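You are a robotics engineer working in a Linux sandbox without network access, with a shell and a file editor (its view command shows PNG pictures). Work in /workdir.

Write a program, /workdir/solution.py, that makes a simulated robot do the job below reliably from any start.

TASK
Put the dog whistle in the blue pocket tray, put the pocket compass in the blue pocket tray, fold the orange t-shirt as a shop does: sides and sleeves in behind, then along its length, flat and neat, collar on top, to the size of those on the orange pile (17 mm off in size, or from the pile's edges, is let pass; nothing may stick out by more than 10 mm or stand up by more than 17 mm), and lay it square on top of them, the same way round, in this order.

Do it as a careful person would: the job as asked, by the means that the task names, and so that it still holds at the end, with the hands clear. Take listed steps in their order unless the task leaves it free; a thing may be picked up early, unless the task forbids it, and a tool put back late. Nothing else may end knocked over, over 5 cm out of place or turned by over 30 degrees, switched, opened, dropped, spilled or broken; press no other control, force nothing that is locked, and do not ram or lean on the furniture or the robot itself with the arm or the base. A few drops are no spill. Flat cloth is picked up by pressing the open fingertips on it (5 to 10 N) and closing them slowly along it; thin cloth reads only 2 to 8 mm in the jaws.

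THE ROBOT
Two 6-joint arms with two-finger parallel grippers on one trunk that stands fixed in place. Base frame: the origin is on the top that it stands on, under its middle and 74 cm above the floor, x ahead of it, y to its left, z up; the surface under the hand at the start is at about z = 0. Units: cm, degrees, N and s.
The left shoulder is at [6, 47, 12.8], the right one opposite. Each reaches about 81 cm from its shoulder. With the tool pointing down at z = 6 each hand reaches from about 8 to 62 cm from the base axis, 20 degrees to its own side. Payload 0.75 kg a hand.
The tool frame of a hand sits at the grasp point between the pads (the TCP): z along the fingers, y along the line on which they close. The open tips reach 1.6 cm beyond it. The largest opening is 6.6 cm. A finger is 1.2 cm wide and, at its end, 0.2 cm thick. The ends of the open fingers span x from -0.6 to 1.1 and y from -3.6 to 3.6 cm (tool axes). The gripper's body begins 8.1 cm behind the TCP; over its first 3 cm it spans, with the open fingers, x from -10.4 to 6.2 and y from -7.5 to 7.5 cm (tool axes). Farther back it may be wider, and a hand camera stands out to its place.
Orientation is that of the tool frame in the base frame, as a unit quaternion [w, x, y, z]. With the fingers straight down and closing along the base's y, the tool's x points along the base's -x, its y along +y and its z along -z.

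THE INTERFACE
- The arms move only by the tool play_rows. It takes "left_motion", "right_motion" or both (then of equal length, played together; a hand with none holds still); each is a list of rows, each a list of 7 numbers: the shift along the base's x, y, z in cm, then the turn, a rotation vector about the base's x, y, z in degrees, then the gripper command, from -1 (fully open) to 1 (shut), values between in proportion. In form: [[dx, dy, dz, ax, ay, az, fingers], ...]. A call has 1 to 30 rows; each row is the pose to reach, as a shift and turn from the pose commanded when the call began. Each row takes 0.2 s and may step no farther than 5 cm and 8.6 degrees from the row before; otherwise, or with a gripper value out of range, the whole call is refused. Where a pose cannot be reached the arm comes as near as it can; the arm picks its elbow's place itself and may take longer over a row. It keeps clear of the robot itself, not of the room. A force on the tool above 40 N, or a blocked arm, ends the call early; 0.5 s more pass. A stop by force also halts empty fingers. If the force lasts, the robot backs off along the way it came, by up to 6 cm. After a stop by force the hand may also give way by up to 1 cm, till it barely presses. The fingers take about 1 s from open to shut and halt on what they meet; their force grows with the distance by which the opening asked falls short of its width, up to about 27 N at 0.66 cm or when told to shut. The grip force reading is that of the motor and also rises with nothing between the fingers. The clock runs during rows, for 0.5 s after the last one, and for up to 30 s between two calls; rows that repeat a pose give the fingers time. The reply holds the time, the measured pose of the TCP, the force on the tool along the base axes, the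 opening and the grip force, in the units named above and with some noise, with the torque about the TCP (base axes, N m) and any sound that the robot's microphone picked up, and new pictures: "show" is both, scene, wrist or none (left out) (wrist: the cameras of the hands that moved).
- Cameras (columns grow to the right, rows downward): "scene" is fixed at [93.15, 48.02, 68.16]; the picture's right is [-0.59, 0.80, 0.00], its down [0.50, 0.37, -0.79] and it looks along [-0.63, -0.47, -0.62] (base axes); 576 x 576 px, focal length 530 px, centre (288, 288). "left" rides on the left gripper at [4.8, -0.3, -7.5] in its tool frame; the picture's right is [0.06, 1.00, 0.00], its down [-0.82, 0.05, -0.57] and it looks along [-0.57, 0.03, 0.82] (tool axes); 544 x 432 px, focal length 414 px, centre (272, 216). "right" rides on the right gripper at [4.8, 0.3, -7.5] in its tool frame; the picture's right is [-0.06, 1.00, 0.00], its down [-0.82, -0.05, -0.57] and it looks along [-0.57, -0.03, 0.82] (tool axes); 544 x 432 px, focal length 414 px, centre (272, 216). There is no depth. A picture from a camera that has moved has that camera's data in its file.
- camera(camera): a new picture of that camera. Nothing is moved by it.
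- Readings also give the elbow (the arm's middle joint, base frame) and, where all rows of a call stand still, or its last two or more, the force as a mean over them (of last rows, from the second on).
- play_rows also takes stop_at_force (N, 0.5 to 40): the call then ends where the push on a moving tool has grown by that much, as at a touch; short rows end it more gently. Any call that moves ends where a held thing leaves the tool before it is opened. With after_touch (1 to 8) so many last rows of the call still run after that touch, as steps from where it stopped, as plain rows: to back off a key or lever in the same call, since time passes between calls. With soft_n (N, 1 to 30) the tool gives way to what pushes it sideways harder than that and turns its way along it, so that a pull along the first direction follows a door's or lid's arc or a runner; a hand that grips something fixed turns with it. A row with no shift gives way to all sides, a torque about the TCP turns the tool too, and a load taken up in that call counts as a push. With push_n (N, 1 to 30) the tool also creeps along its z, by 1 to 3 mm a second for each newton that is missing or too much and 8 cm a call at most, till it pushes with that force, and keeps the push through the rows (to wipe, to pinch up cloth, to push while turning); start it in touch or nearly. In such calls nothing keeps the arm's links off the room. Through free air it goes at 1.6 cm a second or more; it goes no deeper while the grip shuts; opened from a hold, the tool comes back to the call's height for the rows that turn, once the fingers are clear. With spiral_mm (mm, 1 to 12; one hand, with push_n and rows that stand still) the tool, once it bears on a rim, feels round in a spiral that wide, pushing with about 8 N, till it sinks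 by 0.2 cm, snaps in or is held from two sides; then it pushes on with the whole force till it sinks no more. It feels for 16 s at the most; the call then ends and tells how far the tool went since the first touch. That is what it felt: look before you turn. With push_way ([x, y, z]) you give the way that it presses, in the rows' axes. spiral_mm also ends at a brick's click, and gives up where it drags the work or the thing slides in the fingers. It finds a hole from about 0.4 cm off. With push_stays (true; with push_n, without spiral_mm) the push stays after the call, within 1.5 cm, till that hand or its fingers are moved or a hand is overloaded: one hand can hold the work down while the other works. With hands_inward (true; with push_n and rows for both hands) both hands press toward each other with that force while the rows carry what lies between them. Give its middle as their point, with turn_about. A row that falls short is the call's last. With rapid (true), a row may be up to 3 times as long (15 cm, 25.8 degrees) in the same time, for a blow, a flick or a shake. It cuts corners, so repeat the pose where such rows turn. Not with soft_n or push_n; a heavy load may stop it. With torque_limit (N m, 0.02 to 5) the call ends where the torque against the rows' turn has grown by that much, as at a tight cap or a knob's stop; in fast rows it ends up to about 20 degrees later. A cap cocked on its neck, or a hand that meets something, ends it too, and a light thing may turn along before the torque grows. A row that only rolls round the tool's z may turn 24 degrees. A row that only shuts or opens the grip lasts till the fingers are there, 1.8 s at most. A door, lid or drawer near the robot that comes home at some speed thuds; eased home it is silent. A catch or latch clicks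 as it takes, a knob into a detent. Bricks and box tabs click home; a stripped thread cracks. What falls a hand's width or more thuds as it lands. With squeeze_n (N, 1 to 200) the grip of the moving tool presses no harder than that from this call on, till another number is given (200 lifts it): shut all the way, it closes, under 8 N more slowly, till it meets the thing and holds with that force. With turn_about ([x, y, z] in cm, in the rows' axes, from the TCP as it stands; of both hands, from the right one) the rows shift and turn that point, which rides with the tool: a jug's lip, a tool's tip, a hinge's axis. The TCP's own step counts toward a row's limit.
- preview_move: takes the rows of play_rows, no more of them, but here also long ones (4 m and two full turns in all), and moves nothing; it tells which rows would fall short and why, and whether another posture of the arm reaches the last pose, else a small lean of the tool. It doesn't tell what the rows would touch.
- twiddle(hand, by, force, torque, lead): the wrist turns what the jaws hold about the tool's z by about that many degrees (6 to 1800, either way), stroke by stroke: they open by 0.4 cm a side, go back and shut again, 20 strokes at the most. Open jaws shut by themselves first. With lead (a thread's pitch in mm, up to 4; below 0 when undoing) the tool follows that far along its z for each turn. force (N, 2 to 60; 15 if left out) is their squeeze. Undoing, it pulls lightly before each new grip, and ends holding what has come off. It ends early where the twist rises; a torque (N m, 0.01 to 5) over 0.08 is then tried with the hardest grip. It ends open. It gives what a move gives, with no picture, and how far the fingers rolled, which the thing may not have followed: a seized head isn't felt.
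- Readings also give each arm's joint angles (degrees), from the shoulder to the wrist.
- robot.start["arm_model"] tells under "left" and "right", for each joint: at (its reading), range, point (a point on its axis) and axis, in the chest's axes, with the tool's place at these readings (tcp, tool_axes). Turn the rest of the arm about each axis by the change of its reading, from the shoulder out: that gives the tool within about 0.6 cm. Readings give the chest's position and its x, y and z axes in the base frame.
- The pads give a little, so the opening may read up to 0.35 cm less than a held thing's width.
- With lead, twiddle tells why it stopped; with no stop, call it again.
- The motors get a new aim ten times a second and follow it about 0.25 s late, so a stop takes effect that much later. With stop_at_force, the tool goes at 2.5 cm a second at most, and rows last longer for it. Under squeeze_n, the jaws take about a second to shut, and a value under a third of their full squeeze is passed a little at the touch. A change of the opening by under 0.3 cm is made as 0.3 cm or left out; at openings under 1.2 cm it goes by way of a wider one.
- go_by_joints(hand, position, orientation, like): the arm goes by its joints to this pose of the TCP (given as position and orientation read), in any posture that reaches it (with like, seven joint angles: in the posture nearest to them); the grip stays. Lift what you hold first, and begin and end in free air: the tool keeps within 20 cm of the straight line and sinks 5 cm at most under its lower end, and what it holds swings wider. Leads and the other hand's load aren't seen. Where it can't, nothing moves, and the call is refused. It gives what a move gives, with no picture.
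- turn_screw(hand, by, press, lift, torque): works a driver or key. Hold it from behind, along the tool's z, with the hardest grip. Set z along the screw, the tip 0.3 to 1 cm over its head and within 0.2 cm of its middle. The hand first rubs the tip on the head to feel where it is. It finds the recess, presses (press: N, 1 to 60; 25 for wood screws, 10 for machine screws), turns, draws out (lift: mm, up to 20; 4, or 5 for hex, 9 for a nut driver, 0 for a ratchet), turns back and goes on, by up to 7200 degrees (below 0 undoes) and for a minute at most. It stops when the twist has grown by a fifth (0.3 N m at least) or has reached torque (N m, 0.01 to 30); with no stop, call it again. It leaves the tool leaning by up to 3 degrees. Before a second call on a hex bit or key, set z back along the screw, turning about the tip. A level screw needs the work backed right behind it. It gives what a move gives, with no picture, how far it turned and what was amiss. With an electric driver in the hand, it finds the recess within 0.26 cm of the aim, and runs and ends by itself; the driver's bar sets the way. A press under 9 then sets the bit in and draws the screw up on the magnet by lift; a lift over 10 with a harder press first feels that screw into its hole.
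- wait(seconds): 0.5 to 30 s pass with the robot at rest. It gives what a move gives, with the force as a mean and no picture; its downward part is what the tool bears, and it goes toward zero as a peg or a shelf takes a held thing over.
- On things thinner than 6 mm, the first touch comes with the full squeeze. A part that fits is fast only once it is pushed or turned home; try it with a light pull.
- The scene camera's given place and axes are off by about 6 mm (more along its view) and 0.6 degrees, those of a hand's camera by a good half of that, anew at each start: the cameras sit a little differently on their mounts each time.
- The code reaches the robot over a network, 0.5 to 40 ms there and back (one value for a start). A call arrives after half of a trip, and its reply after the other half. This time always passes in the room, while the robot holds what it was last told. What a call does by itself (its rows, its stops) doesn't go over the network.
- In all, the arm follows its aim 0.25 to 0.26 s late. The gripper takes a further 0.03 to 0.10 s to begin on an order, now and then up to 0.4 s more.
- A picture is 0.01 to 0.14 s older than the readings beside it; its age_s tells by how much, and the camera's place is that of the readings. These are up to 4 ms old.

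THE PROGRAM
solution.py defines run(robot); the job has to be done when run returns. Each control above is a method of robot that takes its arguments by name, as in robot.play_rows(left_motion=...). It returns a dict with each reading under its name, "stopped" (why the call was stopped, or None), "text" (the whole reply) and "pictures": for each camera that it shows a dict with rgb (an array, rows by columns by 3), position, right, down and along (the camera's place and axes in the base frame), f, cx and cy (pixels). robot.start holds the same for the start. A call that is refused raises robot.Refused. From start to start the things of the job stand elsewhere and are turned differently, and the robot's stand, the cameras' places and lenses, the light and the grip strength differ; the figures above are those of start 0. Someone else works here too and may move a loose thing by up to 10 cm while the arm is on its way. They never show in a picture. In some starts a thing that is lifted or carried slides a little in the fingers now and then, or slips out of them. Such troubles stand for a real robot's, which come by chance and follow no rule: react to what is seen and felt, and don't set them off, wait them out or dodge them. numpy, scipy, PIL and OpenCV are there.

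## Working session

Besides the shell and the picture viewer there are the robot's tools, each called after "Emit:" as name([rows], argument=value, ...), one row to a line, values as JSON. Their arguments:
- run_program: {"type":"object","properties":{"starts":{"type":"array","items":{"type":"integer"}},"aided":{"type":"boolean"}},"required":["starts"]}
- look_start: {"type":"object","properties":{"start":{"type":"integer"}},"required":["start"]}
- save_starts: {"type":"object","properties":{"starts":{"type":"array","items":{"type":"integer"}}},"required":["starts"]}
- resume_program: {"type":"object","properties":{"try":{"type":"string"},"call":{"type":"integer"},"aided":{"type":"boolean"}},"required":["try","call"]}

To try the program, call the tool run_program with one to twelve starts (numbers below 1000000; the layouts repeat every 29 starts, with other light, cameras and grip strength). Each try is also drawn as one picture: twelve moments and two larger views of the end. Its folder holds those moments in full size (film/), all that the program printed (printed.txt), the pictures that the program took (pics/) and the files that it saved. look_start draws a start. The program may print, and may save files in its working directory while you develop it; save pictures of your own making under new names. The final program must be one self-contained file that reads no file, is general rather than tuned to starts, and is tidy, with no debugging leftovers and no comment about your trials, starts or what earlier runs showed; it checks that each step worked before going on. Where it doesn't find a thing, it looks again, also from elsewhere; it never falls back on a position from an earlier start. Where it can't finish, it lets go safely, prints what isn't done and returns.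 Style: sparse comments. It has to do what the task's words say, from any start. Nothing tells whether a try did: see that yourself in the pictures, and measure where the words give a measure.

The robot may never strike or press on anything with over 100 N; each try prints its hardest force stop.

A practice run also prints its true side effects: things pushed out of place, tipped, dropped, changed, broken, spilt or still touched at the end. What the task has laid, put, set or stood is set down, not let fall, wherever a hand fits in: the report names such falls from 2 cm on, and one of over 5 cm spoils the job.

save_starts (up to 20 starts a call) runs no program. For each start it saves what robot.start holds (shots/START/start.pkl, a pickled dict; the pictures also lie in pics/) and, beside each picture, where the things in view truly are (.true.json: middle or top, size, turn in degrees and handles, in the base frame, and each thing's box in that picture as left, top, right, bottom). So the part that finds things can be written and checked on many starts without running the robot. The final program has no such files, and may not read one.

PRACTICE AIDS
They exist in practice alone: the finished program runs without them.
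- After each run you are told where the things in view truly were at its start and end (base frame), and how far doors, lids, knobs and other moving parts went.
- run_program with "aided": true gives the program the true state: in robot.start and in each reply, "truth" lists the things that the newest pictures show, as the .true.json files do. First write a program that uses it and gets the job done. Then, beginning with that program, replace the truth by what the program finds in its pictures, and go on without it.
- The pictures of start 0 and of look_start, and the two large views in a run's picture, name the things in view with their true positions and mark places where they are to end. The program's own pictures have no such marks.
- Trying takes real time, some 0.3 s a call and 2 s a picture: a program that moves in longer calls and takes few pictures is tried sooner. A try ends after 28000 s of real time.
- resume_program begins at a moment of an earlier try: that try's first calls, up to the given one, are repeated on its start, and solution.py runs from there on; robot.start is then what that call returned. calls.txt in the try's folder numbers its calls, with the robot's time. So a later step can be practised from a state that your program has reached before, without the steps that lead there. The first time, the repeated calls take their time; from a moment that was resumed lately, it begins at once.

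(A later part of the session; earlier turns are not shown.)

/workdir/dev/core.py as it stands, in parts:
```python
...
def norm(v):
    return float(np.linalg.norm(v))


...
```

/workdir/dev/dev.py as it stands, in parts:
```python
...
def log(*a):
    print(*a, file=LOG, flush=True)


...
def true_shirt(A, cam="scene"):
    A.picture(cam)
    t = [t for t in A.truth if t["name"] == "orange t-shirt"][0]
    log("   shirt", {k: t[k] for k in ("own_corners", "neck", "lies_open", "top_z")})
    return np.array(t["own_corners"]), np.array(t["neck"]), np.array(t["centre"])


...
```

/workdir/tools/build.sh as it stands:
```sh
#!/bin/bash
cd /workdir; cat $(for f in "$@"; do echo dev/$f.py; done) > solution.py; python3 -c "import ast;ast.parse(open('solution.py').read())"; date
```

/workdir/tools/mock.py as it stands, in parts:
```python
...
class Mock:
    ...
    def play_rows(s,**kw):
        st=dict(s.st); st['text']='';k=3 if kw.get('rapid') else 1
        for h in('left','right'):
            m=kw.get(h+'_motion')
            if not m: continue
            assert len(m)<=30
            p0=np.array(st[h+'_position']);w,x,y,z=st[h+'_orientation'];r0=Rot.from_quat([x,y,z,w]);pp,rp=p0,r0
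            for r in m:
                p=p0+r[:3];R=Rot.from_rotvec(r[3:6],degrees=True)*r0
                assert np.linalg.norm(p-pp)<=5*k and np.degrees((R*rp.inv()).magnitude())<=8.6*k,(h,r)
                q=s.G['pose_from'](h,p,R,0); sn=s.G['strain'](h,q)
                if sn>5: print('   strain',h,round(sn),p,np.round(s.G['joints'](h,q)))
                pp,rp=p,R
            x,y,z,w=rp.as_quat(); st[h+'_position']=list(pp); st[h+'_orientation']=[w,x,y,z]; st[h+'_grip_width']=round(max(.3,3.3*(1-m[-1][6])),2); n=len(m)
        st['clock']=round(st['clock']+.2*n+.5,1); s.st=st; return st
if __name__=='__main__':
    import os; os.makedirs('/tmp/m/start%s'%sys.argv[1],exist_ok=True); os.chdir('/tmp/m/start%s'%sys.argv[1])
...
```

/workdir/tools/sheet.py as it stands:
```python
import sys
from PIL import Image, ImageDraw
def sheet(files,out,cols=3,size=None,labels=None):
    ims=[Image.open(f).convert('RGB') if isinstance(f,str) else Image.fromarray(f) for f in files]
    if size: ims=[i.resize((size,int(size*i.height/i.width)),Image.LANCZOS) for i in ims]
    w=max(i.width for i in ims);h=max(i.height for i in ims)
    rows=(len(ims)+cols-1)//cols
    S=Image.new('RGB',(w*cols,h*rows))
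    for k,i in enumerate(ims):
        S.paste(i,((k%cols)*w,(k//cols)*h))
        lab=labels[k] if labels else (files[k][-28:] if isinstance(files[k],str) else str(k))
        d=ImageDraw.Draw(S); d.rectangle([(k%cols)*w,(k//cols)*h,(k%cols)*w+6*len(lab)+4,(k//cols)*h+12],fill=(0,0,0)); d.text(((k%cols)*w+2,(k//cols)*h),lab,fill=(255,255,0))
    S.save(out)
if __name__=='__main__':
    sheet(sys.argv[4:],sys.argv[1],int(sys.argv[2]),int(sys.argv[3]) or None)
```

Emit:
run_program(starts=[1,3,24,28,4,18,5,10,16], aided=true)

```text
start 1: the program ran to its end; ended at 56 s after 34 calls; force stops 0; side effects: none; picture: runs/006_start1/film.png
truly, at the start (base frame, cm): dog whistle middle [38.3, -20.2, 0.9], turned 29.0 degrees; blue pocket tray top [53.9, -47.3, 0.4], turned 95.0 degrees; pocket compass middle [45.4, -15.8, 0.9], turned 99.0 degrees; orange t-shirt middle [32.9, 16.7, 2.2], its own corners (two of the hem, then the upper outer ends) [[36.9, 14.5, 0.1], [33.6, 18.1, 2.2], [40.8, 9.6, 0.3], [36.5, 24.0, 0.1]], the middle of its top edge [22.4, 9.5, 0.4], 24% lying open; folded orange t-shirt middle [32.8, -49.3, 3.1], turned 95.0 degrees; folded orange t-shirt middle [31.6, -50.0, 1.0], turned 93.0 degrees
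truly, at the end (base frame, cm): dog whistle middle [38.3, -20.2, 0.9], turned 29.0 degrees; blue pocket tray top [53.9, -47.3, 0.4], turned 95.0 degrees; pocket compass middle [45.4, -15.8, 0.9], turned 99.0 degrees; orange t-shirt middle [35.9, 29.9, 1.8], its own corners (two of the hem, then the upper outer ends) [[45.4, 21.7, 1.2], [43.4, 24.0, 2.6], [14.2, 32.8, 3.0], [56.6, 26.7, 0.7]], the middle of its top edge [34.6, 35.2, 1.6], 28% lying open; folded orange t-shirt middle [32.8, -49.3, 3.1], turned 95.0 degrees; folded orange t-shirt middle [31.6, -50.0, 1.0], turned 93.0 degrees; pocket tray middle [53.9, -47.3, 1.4], turned 95.0 degrees

start 3: the program ran to its end; ended at 56 s after 33 calls; force stops 0; side effects: none; picture: runs/006_start3/film.png
truly, at the start (base frame, cm): dog whistle middle [34.3, -31.4, 0.9], turned -172.0 degrees; blue pocket tray top [53.2, -45.6, 0.4], turned 96.0 degrees; pocket compass middle [43.5, -10.2, 0.9], turned -25.0 degrees; orange t-shirt middle [39.5, 13.8, 2.2], its own corners (two of the hem, then the upper outer ends) [[43.9, 12.7, 0.1], [39.8, 15.3, 2.2], [48.9, 8.8, 0.3], [41.2, 21.7, 0.1]], the middle of its top edge [31.1, 4.3, 0.4], 24% lying open; folded orange t-shirt middle [31.7, -48.0, 3.1], turned 101.0 degrees; folded orange t-shirt middle [30.6, -49.3, 1.0], turned 98.0 degrees; pocket tray middle [53.2, -45.6, 1.4], turned 96.0 degrees
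truly, at the end (base frame, cm): dog whistle middle [34.3, -31.4, 0.9], turned -172.0 degrees; blue pocket tray top [53.2, -45.6, 0.4], turned 96.0 degrees; pocket compass middle [43.5, -10.2, 0.9], turned -25.0 degrees; orange t-shirt middle [36.2, 28.5, 1.7], its own corners (two of the hem, then the upper outer ends) [[34.3, 26.9, 0.4], [36.1, 27.3, 0.2], [11.6, 30.7, 0.1], [57.2, 20.3, 1.7]], the middle of its top edge [36.2, 33.7, 3.1], 33% lying open; folded orange t-shirt middle [31.7, -48.0, 3.1], turned 101.0 degrees; folded orange t-shirt middle [30.6, -49.3, 1.0], turned 98.0 degrees; pocket tray middle [53.2, -45.6, 1.4], turned 96.0 degrees

start 24: the program ran to its end; ended at 49 s after 33 calls; force stops 0; side effects: none; picture: runs/006_start24/film.png
truly, at the start (base frame, cm): dog whistle middle [48.0, -32.0, 0.9], turned 93.0 degrees; blue pocket tray top [52.6, -47.9, 0.4], turned 76.0 degrees; pocket compass middle [27.7, -20.2, 0.9], turned 90.0 degrees; orange t-shirt middle [39.6, 18.3, 2.2], its own corners (two of the hem, then the upper outer ends) [[43.3, 15.6, 0.1], [40.6, 19.6, 2.2], [46.5, 10.2, 0.3], [44.2, 25.0, 0.1]], the middle of its top edge [28.3, 12.7, 0.4], 24% lying open; folded orange t-shirt middle [31.5, -52.4, 3.1], turned 87.0 degrees; folded orange t-shirt middle [30.5, -52.4, 1.0], turned 84.0 degrees; pocket tray middle [52.6, -47.9, 1.4], turned 76.0 degrees
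truly, at the end (base frame, cm): dog whistle middle [48.0, -32.0, 0.9], turned 93.0 degrees; blue pocket tray top [52.6, -47.9, 0.4], turned 76.0 degrees; pocket compass middle [27.7, -20.2, 0.9], turned 90.0 degrees; orange t-shirt middle [43.4, 36.1, 1.9], its own corners (two of the hem, then the upper outer ends) [[54.7, 18.9, 0.2], [54.2, 40.8, 2.2], [23.0, 40.5, 0.6], [35.8, 28.3, 1.3]], the middle of its top edge [46.4, 42.3, 1.5], 31% lying open; folded orange t-shirt middle [31.5, -52.4, 3.1], turned 87.0 degrees; folded orange t-shirt middle [30.5, -52.4, 1.0], turned 84.0 degrees; pocket tray middle [52.6, -47.9, 1.4], turned 76.0 degrees

start 28: the program ran to its end; ended at 51 s after 34 calls; force stops 0; side effects: none; picture: runs/006_start28/film.png
truly, at the start (base frame, cm): dog whistle middle [35.0, -24.8, 0.9], turned 19.0 degrees; blue pocket tray top [52.1, -44.9, 0.4], turned 84.0 degrees; pocket compass middle [48.8, -7.7, 0.9], turned 159.0 degrees; orange t-shirt middle [33.4, 15.6, 2.2], its own corners (two of the hem, then the upper outer ends) [[37.6, 13.6, 0.1], [34.1, 17.1, 2.2], [41.7, 8.9, 0.3], [36.7, 23.1, 0.1]], the middle of its top edge [23.3, 8.0, 0.4], 24% lying open; folded orange t-shirt middle [31.2, -45.0, 3.1], turned 88.0 degrees; folded orange t-shirt middle [30.2, -45.1, 1.0], turned 86.0 degrees; pocket tray middle [52.1, -44.9, 1.4], turned 84.0 degrees
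truly, at the end (base frame, cm): dog whistle middle [35.0, -24.8, 0.9], turned 19.0 degrees; blue pocket tray top [52.1, -44.9, 0.4], turned 84.0 degrees; pocket compass middle [48.8, -7.7, 0.9], turned 159.0 degrees; orange t-shirt middle [27.4, 13.6, 0.6], its own corners (two of the hem, then the upper outer ends) [[49.8, 0.1, 0.2], [44.5, 31.4, 1.3], [15.6, 33.5, 0.9], [17.9, -11.1, 1.8]], the middle of its top edge [27.6, 13.1, 0.7], 70% lying open; folded orange t-shirt middle [31.2, -45.0, 3.1], turned 88.0 degrees; folded orange t-shirt middle [30.2, -45.1, 1.0], turned 86.0 degrees; pocket tray middle [52.1, -44.9, 1.4], turned 84.0 degrees

start 4: the program ran to its end; ended at 53 s after 34 calls; force stops 0; side effects: none; picture: runs/006_start4/film.png
truly, at the start (base frame, cm): dog whistle middle [58.1, -20.3, 0.9], turned 118.0 degrees; blue pocket tray top [52.1, -33.8, 0.4], turned 87.0 degrees; pocket compass middle [36.9, -5.8, 0.9], turned 46.0 degrees; orange t-shirt middle [38.7, 21.7, 2.2], its own corners (two of the hem, then the upper outer ends) [[43.2, 20.8, 0.1], [39.0, 23.2, 2.2], [48.4, 17.3, 0.3], [39.9, 29.7, 0.1]], the middle of its top edge [30.9, 11.7, 0.4], 24% lying open; folded orange t-shirt middle [30.5, -39.7, 3.1], turned 66.0 degrees; folded orange t-shirt middle [29.6, -40.1, 1.0], turned 63.0 degrees
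truly, at the end (base frame, cm): dog whistle middle [58.1, -20.3, 0.9], turned 118.0 degrees; blue pocket tray top [52.1, -33.8, 0.4], turned 87.0 degrees; pocket compass middle [35.7, -5.9, 0.9], turned 45.0 degrees; orange t-shirt middle [32.5, 12.6, 0.7], its own corners (two of the hem, then the upper outer ends) [[12.9, -3.3, 1.5], [37.4, -7.8, 1.7], [40.2, 12.7, 0.1], [16.8, 27.0, 0.8]], the middle of its top edge [40.6, 30.4, 0.2], 73% lying open; folded orange t-shirt middle [30.5, -39.7, 3.1], turned 66.0 degrees; folded orange t-shirt middle [29.6, -40.1, 1.0], turned 63.0 degrees; pocket tray middle [52.1, -33.8, 1.4], turned 87.0 degrees

start 18: the program ran to its end; ended at 53 s after 34 calls; force stops 1, the hardest at 40 N; side effects: none; picture: runs/006_start18/film.png
truly, at the start (base frame, cm): dog whistle middle [33.5, -15.6, 0.9], turned 95.0 degrees; blue pocket tray top [53.0, -31.9, 0.4], turned 92.0 degrees; pocket compass middle [47.1, -4.8, 0.9], turned -13.0 degrees; orange t-shirt middle [37.9, 30.6, 2.2], its own corners (two of the hem, then the upper outer ends) [[42.1, 28.9, 0.1], [38.4, 32.1, 2.2], [46.5, 24.4, 0.3], [40.7, 38.2, 0.1]], the middle of its top edge [28.2, 22.4, 0.4], 24% lying open; folded orange t-shirt middle [30.7, -37.2, 3.1], turned 102.0 degrees; folded orange t-shirt middle [29.7, -38.4, 1.0], turned 99.0 degrees; pocket tray middle [53.0, -31.9, 1.4], turned 92.0 degrees
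truly, at the end (base frame, cm): dog whistle middle [32.1, -15.6, 0.9], turned 131.0 degrees; blue pocket tray top [53.0, -31.9, 0.4], turned 92.0 degrees; pocket compass middle [47.1, -4.8, 0.9], turned -13.0 degrees; orange t-shirt middle [31.7, 13.5, 0.5], its own corners (two of the hem, then the upper outer ends) [[12.4, -3.4, 1.4], [41.0, -9.9, 0.9], [40.8, 16.4, 0.1], [16.3, 24.6, 2.0]], the middle of its top edge [36.2, 33.0, 0.4], 82% lying open; folded orange t-shirt middle [30.7, -37.2, 3.1], turned 102.0 degrees; folded orange t-shirt middle [29.7, -38.4, 1.0], turned 99.0 degrees; pocket tray middle [53.0, -31.9, 1.4], turned 92.0 degrees

start 5: the program ran to its end; ended at 82 s after 96 calls; force stops 0; side effects: none; picture: runs/006_start5/film.png
truly, at the start (base frame, cm): dog whistle middle [41.4, -6.8, 0.9], turned 159.0 degrees; blue pocket tray top [51.0, -23.0, 0.4], turned 57.0 degrees; pocket compass middle [47.0, 5.7, 0.9], turned 15.0 degrees; orange t-shirt middle [43.4, 36.5, 2.2], its own corners (two of the hem, then the upper outer ends) [[46.8, 33.4, 0.1], [44.5, 37.7, 2.2], [49.3, 27.6, 0.3], [48.7, 42.6, 0.1]], the middle of its top edge [31.5, 32.3, 0.4], 24% lying open; folded orange t-shirt middle [24.8, -27.7, 3.1], turned 75.0 degrees; pocket tray middle [51.0, -23.0, 1.4], turned 57.0 degrees; folded orange t-shirt middle [23.9, -27.7, 1.0], turned 72.0 degrees
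truly, at the end (base frame, cm): dog whistle middle [41.4, -6.8, 0.9], turned 159.0 degrees; blue pocket tray top [51.0, -23.0, 0.4], turned 57.0 degrees; pocket compass middle [47.0, 5.7, 0.9], turned 15.0 degrees; orange t-shirt middle [43.4, 36.5, 2.2], its own corners (two of the hem, then the upper outer ends) [[46.8, 33.4, 0.1], [44.5, 37.7, 2.2], [49.3, 27.6, 0.3], [48.7, 42.6, 0.1]], the middle of its top edge [31.5, 32.3, 0.4], 24% lying open; folded orange t-shirt middle [24.8, -27.7, 3.1], turned 75.0 degrees; folded orange t-shirt middle [23.9, -27.7, 1.0], turned 72.0 degrees

start 10: the program ran to its end; ended at 87 s after 96 calls; force stops 0; side effects: none; picture: runs/006_start10/film.png
truly, at the start (base frame, cm): dog whistle middle [48.5, -10.3, 0.9], turned 80.0 degrees; blue pocket tray top [49.0, -30.8, 0.4], turned 106.0 degrees; pocket compass middle [25.9, -6.6, 0.9], turned 35.0 degrees; orange t-shirt middle [33.2, 35.2, 2.2], its own corners (two of the hem, then the upper outer ends) [[37.1, 32.7, 0.1], [34.0, 36.6, 2.2], [40.6, 27.5, 0.3], [37.3, 42.2, 0.1]], the middle of its top edge [22.3, 28.8, 0.4], 23% lying open; folded orange t-shirt middle [24.0, -28.4, 3.1], turned 79.0 degrees; folded orange t-shirt middle [23.0, -28.2, 1.0], turned 76.0 degrees; pocket tray middle [49.0, -30.8, 1.4], turned 106.0 degrees
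truly, at the end (base frame, cm): dog whistle middle [48.5, -10.3, 0.9], turned 80.0 degrees; blue pocket tray top [49.0, -30.8, 0.4], turned 106.0 degrees; pocket compass middle [25.9, -6.6, 0.9], turned 35.0 degrees; orange t-shirt middle [33.2, 35.2, 2.2], its own corners (two of the hem, then the upper outer ends) [[37.1, 32.7, 0.1], [34.0, 36.6, 2.2], [40.6, 27.5, 0.3], [37.3, 42.2, 0.1]], the middle of its top edge [22.3, 28.8, 0.4], 23% lying open; folded orange t-shirt middle [24.0, -28.4, 3.1], turned 79.0 degrees; folded orange t-shirt middle [23.0, -28.2, 1.0], turned 76.0 degrees

start 16: the program ran to its end; ended at 84 s after 96 calls; force stops 0; side effects: none; picture: runs/006_start16/film.png
truly, at the start (base frame, cm): dog whistle middle [40.7, -12.6, 0.9], turned -43.0 degrees; blue pocket tray top [49.5, -31.9, 0.4], turned 78.0 degrees; pocket compass middle [26.5, 2.8, 0.9], turned -57.0 degrees; orange t-shirt middle [44.4, 37.9, 2.2], its own corners (two of the hem, then the upper outer ends) [[48.6, 35.9, 0.1], [45.1, 39.4, 2.2], [52.7, 31.2, 0.3], [47.7, 45.3, 0.1]], the middle of its top edge [34.3, 30.3, 0.4], 24% lying open; folded orange t-shirt middle [22.0, -25.6, 3.1], turned 86.0 degrees; folded orange t-shirt middle [21.0, -25.5, 1.0], turned 83.0 degrees; pocket tray middle [49.5, -31.9, 1.4], turned 78.0 degrees
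truly, at the end (base frame, cm): dog whistle middle [40.7, -12.6, 0.9], turned -43.0 degrees; blue pocket tray top [49.5, -31.9, 0.4], turned 78.0 degrees; pocket compass middle [26.5, 2.8, 0.9], turned -57.0 degrees; orange t-shirt middle [44.4, 37.9, 2.2], its own corners (two of the hem, then the upper outer ends) [[48.6, 35.9, 0.1], [45.1, 39.4, 2.2], [52.7, 31.2, 0.3], [47.7, 45.3, 0.1]], the middle of its top edge [34.3, 30.3, 0.4], 24% lying open; folded orange t-shirt middle [22.0, -25.6, 3.1], turned 86.0 degrees; folded orange t-shirt middle [21.0, -25.5, 1.0], turned 83.0 degrees
```

```bash
cd /workdir; cat > tools/shots.py <<'E'
"""shots.py OUT COLS SIZE RUN STARTS(comma|all) CAMS(comma|hand) TAGREGEX [idx...]  contact sheet of tagged shots"""
import sys,glob,pickle,re,numpy as np,cv2
sys.path.insert(0,'/workdir/tools')
from sheet import sheet
def load(d): return [pickle.load(open(f,'rb')) for f in sorted(glob.glob(d+'/shot[0-9]*.pkl'))]
def dirs(run,starts='all'):
    ds=sorted(glob.glob(f'/workdir/runs/{run}_*'),key=lambda s:int(re.search(r'start(\d+)',s).group(1)))
    if starts!='all': ds=[d for s in starts.split(',') for d in ds if re.search(r'start(\d+)',d).group(1)==s]
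    return ds
def proj(c,P):
    q=np.array(P,float)-c['position']; z=q@c['along']
    return np.array([c['cx']+c['f']*(q@c['right'])/z,c['cy']+c['f']*(q@c['down'])/z]).T
if __name__=='__main__':
    out,cols,size,run,starts,cams,tag=sys.argv[1:8]; idx=[int(a) for a in sys.argv[8:]]
    cams=('left','right') if cams=='hand' else cams.split(',')
    ims=[];labs=[]
    for d in dirs(run,starts):
        S=[(i,s) for i,s in enumerate(load(d)) if s['cam'] in cams and re.search(tag,s['tag'])]
        for i,s in ([S[j] for j in idx if -len(S)<=j<len(S)] if idx else S):
            im=np.ascontiguousarray(s['pic']['rgb']).copy()
            for t in s['truth'] or []:
                if t['name']=='orange t-shirt':
                    for n,p in zip(('H0','H1','S2','S3','N'),t['own_corners']+[t['neck']]):
                        u=proj(s['pic'],p); cv2.putText(im,n,tuple(np.clip(u,-999,999).astype(int)+[-8,5]),0,.45,(0,0,255))
            ims.append(im);labs.append(f"{d.split('_',1)[1]} #{i} {s['cam']} {s['tag']}")
    sheet(ims,out,int(cols),int(size) or None,labs)
E
python3 tools/shots.py view/a.png 6 330 006 1,3,24,28,4,18 hand survey
```

```text
(no output)
```

View /workdir/view/a.png

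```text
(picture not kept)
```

```bash
cd /workdir; grep -hE "push|STOP|sound|reach" runs/006_start{1,24,18}/log.txt | cut -c1-190; tail -3 runs/006_start18/log.txt | head -1 | cut -c1-50; grep " t=" runs/006_start18/log.txt | cut -c1-28 | tr '\n' ' '
```

```text
 t=9.4 r=100 n=2 push l p=[40.3 10.2  1.7] e=[0.  0.2 0.8] F=[ 2.1 -1.4 10.8] w=0.35
 t=26.1 r=214 n=2 push r p=[41.5  0.8  1.5] e=[-0.2 -0.4  0.6] F=[-3.2 -5.2 14.2] w=0.2
 t=43.1 r=327 n=2 push l p=[22.6 39.   1.8] e=[ 0.3 -0.1  0.9] F=[ 1.   0.8 13.8] w=0.5 | r p=[48.9  8.   1.5] e=[0.3 0.4 0.6] F=[ 6.2  8.9 10.9] w=0.0
 t=5.4 r=32 n=2 push l p=[45.7 10.8  1.9] e=[-0.3  0.   1. ] F=[ 5.5 -6.  12.8] w=0.24
 t=18.8 r=121 n=2 push r p=[46.7  9.6  2.2] e=[-0.3  0.2  1.4] F=[-4.7 -5.   9.2] w=0.0
    right hand out of reach, approached as far as the arm can: row 11 (row 11: joint 2 at its end (1 is at the shoulder); short by 2.4 cm and 7.0 degrees)
    right hand out of reach, approached as far as the arm can: row 1 (row 1: joint 2 at its end (1 is at the shoulder); short by 2.7 cm and 6.0 degrees)
 t=35.2 r=199 n=2 push l p=[24.2 40.5  6. ] e=[ 0.   0.  -0.2] F=[ 0.9 -0.5  5.1] w=0.0 | r p=[36.4 26.2  7.7] e=[-0.  0.  0.] F=[1.6 2.  3.4] w=0.0
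 t=5.4 r=33 n=2 push l p=[45.8 24.9  1.9] e=[-0.1  0.1  1. ] F=[-0.6  0.4  9.9] w=0.23
 t=20.6 r=155 n=2 push r p=[36.1 12.1  2.6] e=[-0.2  0.1  1.7] F=[ 3.6  8.8 12.6] w=0.35
   STOP stopped in row 13 (right hand): the force on the tool passed its limit at 40 N (the readings are from after the stop); the commanded pose is now the measured one
 t=40.3 r=334 n=2 push l p=[39.   4.6  2. ] e=[1.4 1.8 1.1] F=[2.2 7.6 9.8] w=0.39 | r p=[32.5 -5.7  1.7] e=[ 0.7 -0.8  0.8] F=[-2.1 -2.8  9.4] w=0.16
   shot 11 left survey
 t=1.2 r=2 n=3  r p=[ 24.5 -  t=2.4 r=5 n=3  l p=[45.4 24  t=3.8 r=16 n=4  l p=[45.8 2  t=5.4 r=33 n=2 push l p=[45  t=12.0 r=80 n=30  l p=[31.7  t=12.8 r=85 n=1  l p=[31.7   t=15.1 r=99 n=8  r p=[ 39.5  t=17.0 r=112 n=6  r p=[36.1  t=18.4 r=124 n=4  r p=[36.5  t=20.6 r=155 n=2 push r p=[  t=24.2 r=209 n=15  l p=[57.  t=27.4 r=248 n=17  l p=[28.  t=28.9 r=264 n=4  r p=[ 25.  t=31.1 r=274 n=6  l p=[28.7  t=33.1 r=279 n=6  l p=[38.8  t=34.5 r=286 n=4  l p=[39.1  t=40.3 r=334 n=2 push l p=[  t=44.5 r=368 n=17  l p=[58.  t=49.3 r=405 n=19  l p=[15.  t=50.7 r=407 n=4  r p=[ 24.  t=52.5 r=410 n=5  l p=[15.6 
```

```bash
cd /workdir
cat > tools/reg.py <<'E'
import sys,pickle,numpy as np,cv2
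sys.path.insert(0,'/workdir/tools')
from shots import load,dirs,proj
from sheet import sheet
from scipy.spatial.transform import Rotation as Rot
from scipy import ndimage
RES=0.25; X0,X1,Y0,Y1=-10,66,-62,68
GX,GY=np.meshgrid(np.arange(X0,X1,RES),np.arange(Y0,Y1,RES),indexing='ij')
def warp(c,img,z=0):
    u=proj(c,np.stack([GX.ravel(),GY.ravel(),np.full(GX.size,z)],1)).reshape(*GX.shape,2).astype(np.float32)-.5
    d=(np.stack([GX,GY,0*GX],-1)-c['position'])@c['along']; u[d<1]=-99
    return cv2.remap(img,u[...,0],u[...,1],cv2.INTER_LINEAR)
def tablemask(c):
    rgb=cv2.GaussianBlur(c['rgb'].astype(np.float32),(0,0),1.2)+4
    L=np.log(rgb); ch=np.stack([L[...,0]-L[...,1],L[...,2]-L[...,1]],-1); g=L.mean(-1)
    v,u=np.mgrid[:g.shape[0],:g.shape[1]]
    ray=c['along']+((u-c['cx'])/c['f'])[...,None]*c['right']+((v-c['cy'])/c['f'])[...,None]*c['down']
    P=c['position']+ray*(-c['position'][2]/np.minimum(ray[...,2],-1e-3))[...,None]
    inside=(P[...,0]>0)&(P[...,0]<50)&(np.abs(P[...,1])<50)&(np.abs(ch).max(-1)<.3)&(g>np.log(60))
    if inside.sum()<500: return np.zeros(g.shape,bool),g
    m=(np.linalg.norm(ch-np.median(ch[inside],0),axis=-1)<.06)&(np.abs(g-np.median(g[inside]))<.35)
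    m&=np.hypot(*np.gradient(cv2.GaussianBlur(g,(0,0),1.5)))<.012
    return m,g
def band(c,s1=0.35,s2=1.5):
    m,g=tablemask(c)
    m=cv2.erode(m.astype(np.uint8),np.ones((7,7))).astype(np.float32)
    px=c['position'][2]/c['f']; g=cv2.GaussianBlur(g,(0,0),max(.3,.4*RES/px))
    M=(warp(c,m)>.99).astype(np.float32); G=warp(c,g)*M
    f=lambda s:cv2.GaussianBlur(G,(0,0),s/RES)/(cv2.GaussianBlur(M,(0,0),s/RES)+1e-6)
    M2=cv2.erode(M,np.ones((7,7)))
    d=(f(s1)-f(s2))*M2
    sd=np.sqrt(cv2.GaussianBlur(d*d,(0,0),3/RES)/(cv2.GaussianBlur(M2,(0,0),3/RES)+1e-6))
    return np.clip(d/(sd+5e-4),-2.5,2.5)*M2,M2
def search(a,ma,b,mb,r=6,angles=np.arange(-6,6.1,1)):
    R=int(r/RES); ys,xs=np.nonzero(ma); 
    if len(ys)<300: return None
    y0,y1,x0,x1=ys.min(),ys.max()+1,xs.min(),xs.max()+1; best=None
    B=cv2.copyMakeBorder(b,R,R,R,R,0)[y0:y1+2*R,x0:x1+2*R]; MB=cv2.copyMakeBorder(mb,R,R,R,R,0)[y0:y1+2*R,x0:x1+2*R]
    for an in angles:
        T=cv2.getRotationMatrix2D((xs.mean()-x0,ys.mean()-y0),an,1)
        A=cv2.warpAffine(a[y0:y1,x0:x1],T,(x1-x0,y1-y0)); MA=cv2.warpAffine(ma[y0:y1,x0:x1],T,(x1-x0,y1-y0))
        num=cv2.matchTemplate(B,A,cv2.TM_CCORR); n=cv2.matchTemplate(MB,MA,cv2.TM_CCORR)
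        sc=num/np.sqrt(n+300); k=np.unravel_index(sc.argmax(),sc.shape)
        if best is None or sc[k]>best[0]: best=(sc[k],sc[k]/sc.std(),num[k]/(n[k]+1),an,(k[0]-R)*RES,(k[1]-R)*RES,n[k]*RES*RES)
    return best
if __name__=='__main__':
    d=dirs('006',sys.argv[1])[0]; S=load(d)
    sc=[band(s['pic']) for s in S if s['cam']=='scene']
    ref=sum(a for a,m in sc)/np.maximum(1,sum(m for a,m in sc)); mref=np.minimum(1,sum(m for a,m in sc))
    ims=[ref]
    for i,s in enumerate(S):
        if s['cam']=='scene': continue
        a,m=band(s['pic']); r=search(a,m,ref,mref)
        if i%3==1: print(i,s['cam'],round(s['pic']['position'][2]),None if r is None else np.round(r,2))
        if i in(1,4,8,25,27): ims.append(a)
    sheet([np.repeat(np.clip(128+50*i,0,255).astype(np.uint8)[...,None],3,2) for i in ims],'view/a.png',3)
E
python3 tools/reg.py 5; python3 tools/reg.py 16
```

```text
1 left 25 [ 4.3620e+01  6.0700e+00  4.6000e-01 -2.0000e+00 -7.5000e-01 -5.0000e-01
  5.7163e+02]
4 left 62 [ 1.01480e+02  6.44000e+00  5.80000e-01 -1.00000e+00 -5.00000e-01
 -5.00000e-01  1.94751e+03]
7 left 27 [ 4.7840e+01  5.7000e+00  5.0000e-01 -1.0000e+00 -1.0000e+00 -1.2500e+00
  5.8026e+02]
10 left 26 [ 50.12   6.16   0.55  -2.    -1.    -1.   528.66]
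13 left 21 [ 49.44   5.64   0.58  -2.    -0.75  -1.   477.31]
16 left 58 [ 9.96800e+01  6.58000e+00  6.10000e-01 -2.00000e+00  5.00000e-01
 -1.25000e+00  1.70912e+03]
19 left 22 [ 27.03   5.19   0.47  -2.    -0.25  -1.5  228.04]
22 left 27 [ 5.3980e+01  6.1300e+00  5.0000e-01 -2.0000e+00 -7.5000e-01 -1.0000e+00
  7.5952e+02]
25 right 22 [ 3.8280e+01  4.0100e+00  3.8000e-01 -3.0000e+00 -1.0000e+00  5.0000e-01
  6.6138e+02]
28 right 27 [ 3.6780e+01  4.4100e+00  3.8000e-01  1.0000e+00 -3.0000e+00  1.0000e+00
  6.0412e+02]
31 right 49 [ 5.7720e+01  6.1300e+00  4.8000e-01  2.0000e+00 -1.2500e+00  2.2500e+00
  9.2308e+02]
34 right 23 [ 3.9500e+01  4.5600e+00  3.2000e-01  0.0000e+00 -2.0000e+00  1.5000e+00
  9.4294e+02]
37 right 18 [ 3.8650e+01  4.6200e+00  4.5000e-01 -3.0000e+00 -1.0000e+00  0.0000e+00
  4.8262e+02]
40 right 26 [ 33.28   5.03   0.49  -3.    -1.5    1.25 311.64]
43 right 57 [ 6.96400e+01  5.81000e+00  4.70000e-01  2.00000e+00 -3.00000e+00
  1.50000e+00  1.37644e+03]
1 left 20 [ 29.19   5.46   0.49   0.     0.     2.5  237.81]
4 left 60 [ 8.96700e+01  5.96000e+00  5.10000e-01 -2.00000e+00  1.00000e+00
  3.50000e+00  1.95524e+03]
7 left 22 [ 3.8610e+01  5.9600e+00  4.4000e-01 -3.0000e+00 -2.5000e-01  1.7500e+00
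  4.9874e+02]
10 left 28 [ 5.2000e+01  5.5000e+00  5.0000e-01 -3.0000e+00  0.0000e+00  1.7500e+00
  6.8195e+02]
13 left 24 [ 3.9160e+01  5.0900e+00  5.1000e-01 -3.0000e+00  2.5000e-01  2.5000e+00
  3.8612e+02]
16 left 51 [ 7.60600e+01  5.98000e+00  5.00000e-01 -1.00000e+00  0.00000e+00
  3.00000e+00  1.48756e+03]
19 left 25 [ 4.7310e+01  6.0100e+00  5.5000e-01 -1.0000e+00  2.5000e-01  3.0000e+00
  4.7731e+02]
22 left 20 [ 4.1070e+01  5.3800e+00  4.2000e-01 -3.0000e+00 -7.5000e-01  1.5000e+00
  6.2421e+02]
25 right 20 [ 4.2430e+01  4.8800e+00  4.3000e-01  1.0000e+00  5.0000e-01 -5.0000e-01
  6.2427e+02]
28 right 23 [ 5.3810e+01  5.8100e+00  5.0000e-01  3.0000e+00 -2.5000e-01  1.0000e+00
  7.3427e+02]
31 right 55 [8.11700e+01 6.20000e+00 5.40000e-01 0.00000e+00 1.00000e+00 2.50000e-01
 1.42575e+03]
34 right 23 [4.8310e+01 5.1600e+00 4.8000e-01 2.0000e+00 2.5000e-01 2.5000e-01
 6.5379e+02]
37 right 28 [ 5.3400e+01  5.7100e+00  4.9000e-01  1.0000e+00 -2.5000e-01  2.5000e-01
  7.6358e+02]
40 right 26 [5.669e+01 5.280e+00 4.500e-01 0.000e+00 1.000e+00 2.500e-01 1.007e+03]
43 right 52 [ 6.5290e+01  5.8800e+00  5.4000e-01 -1.0000e+00  5.0000e-01  2.5000e-01
  9.3892e+02]
```

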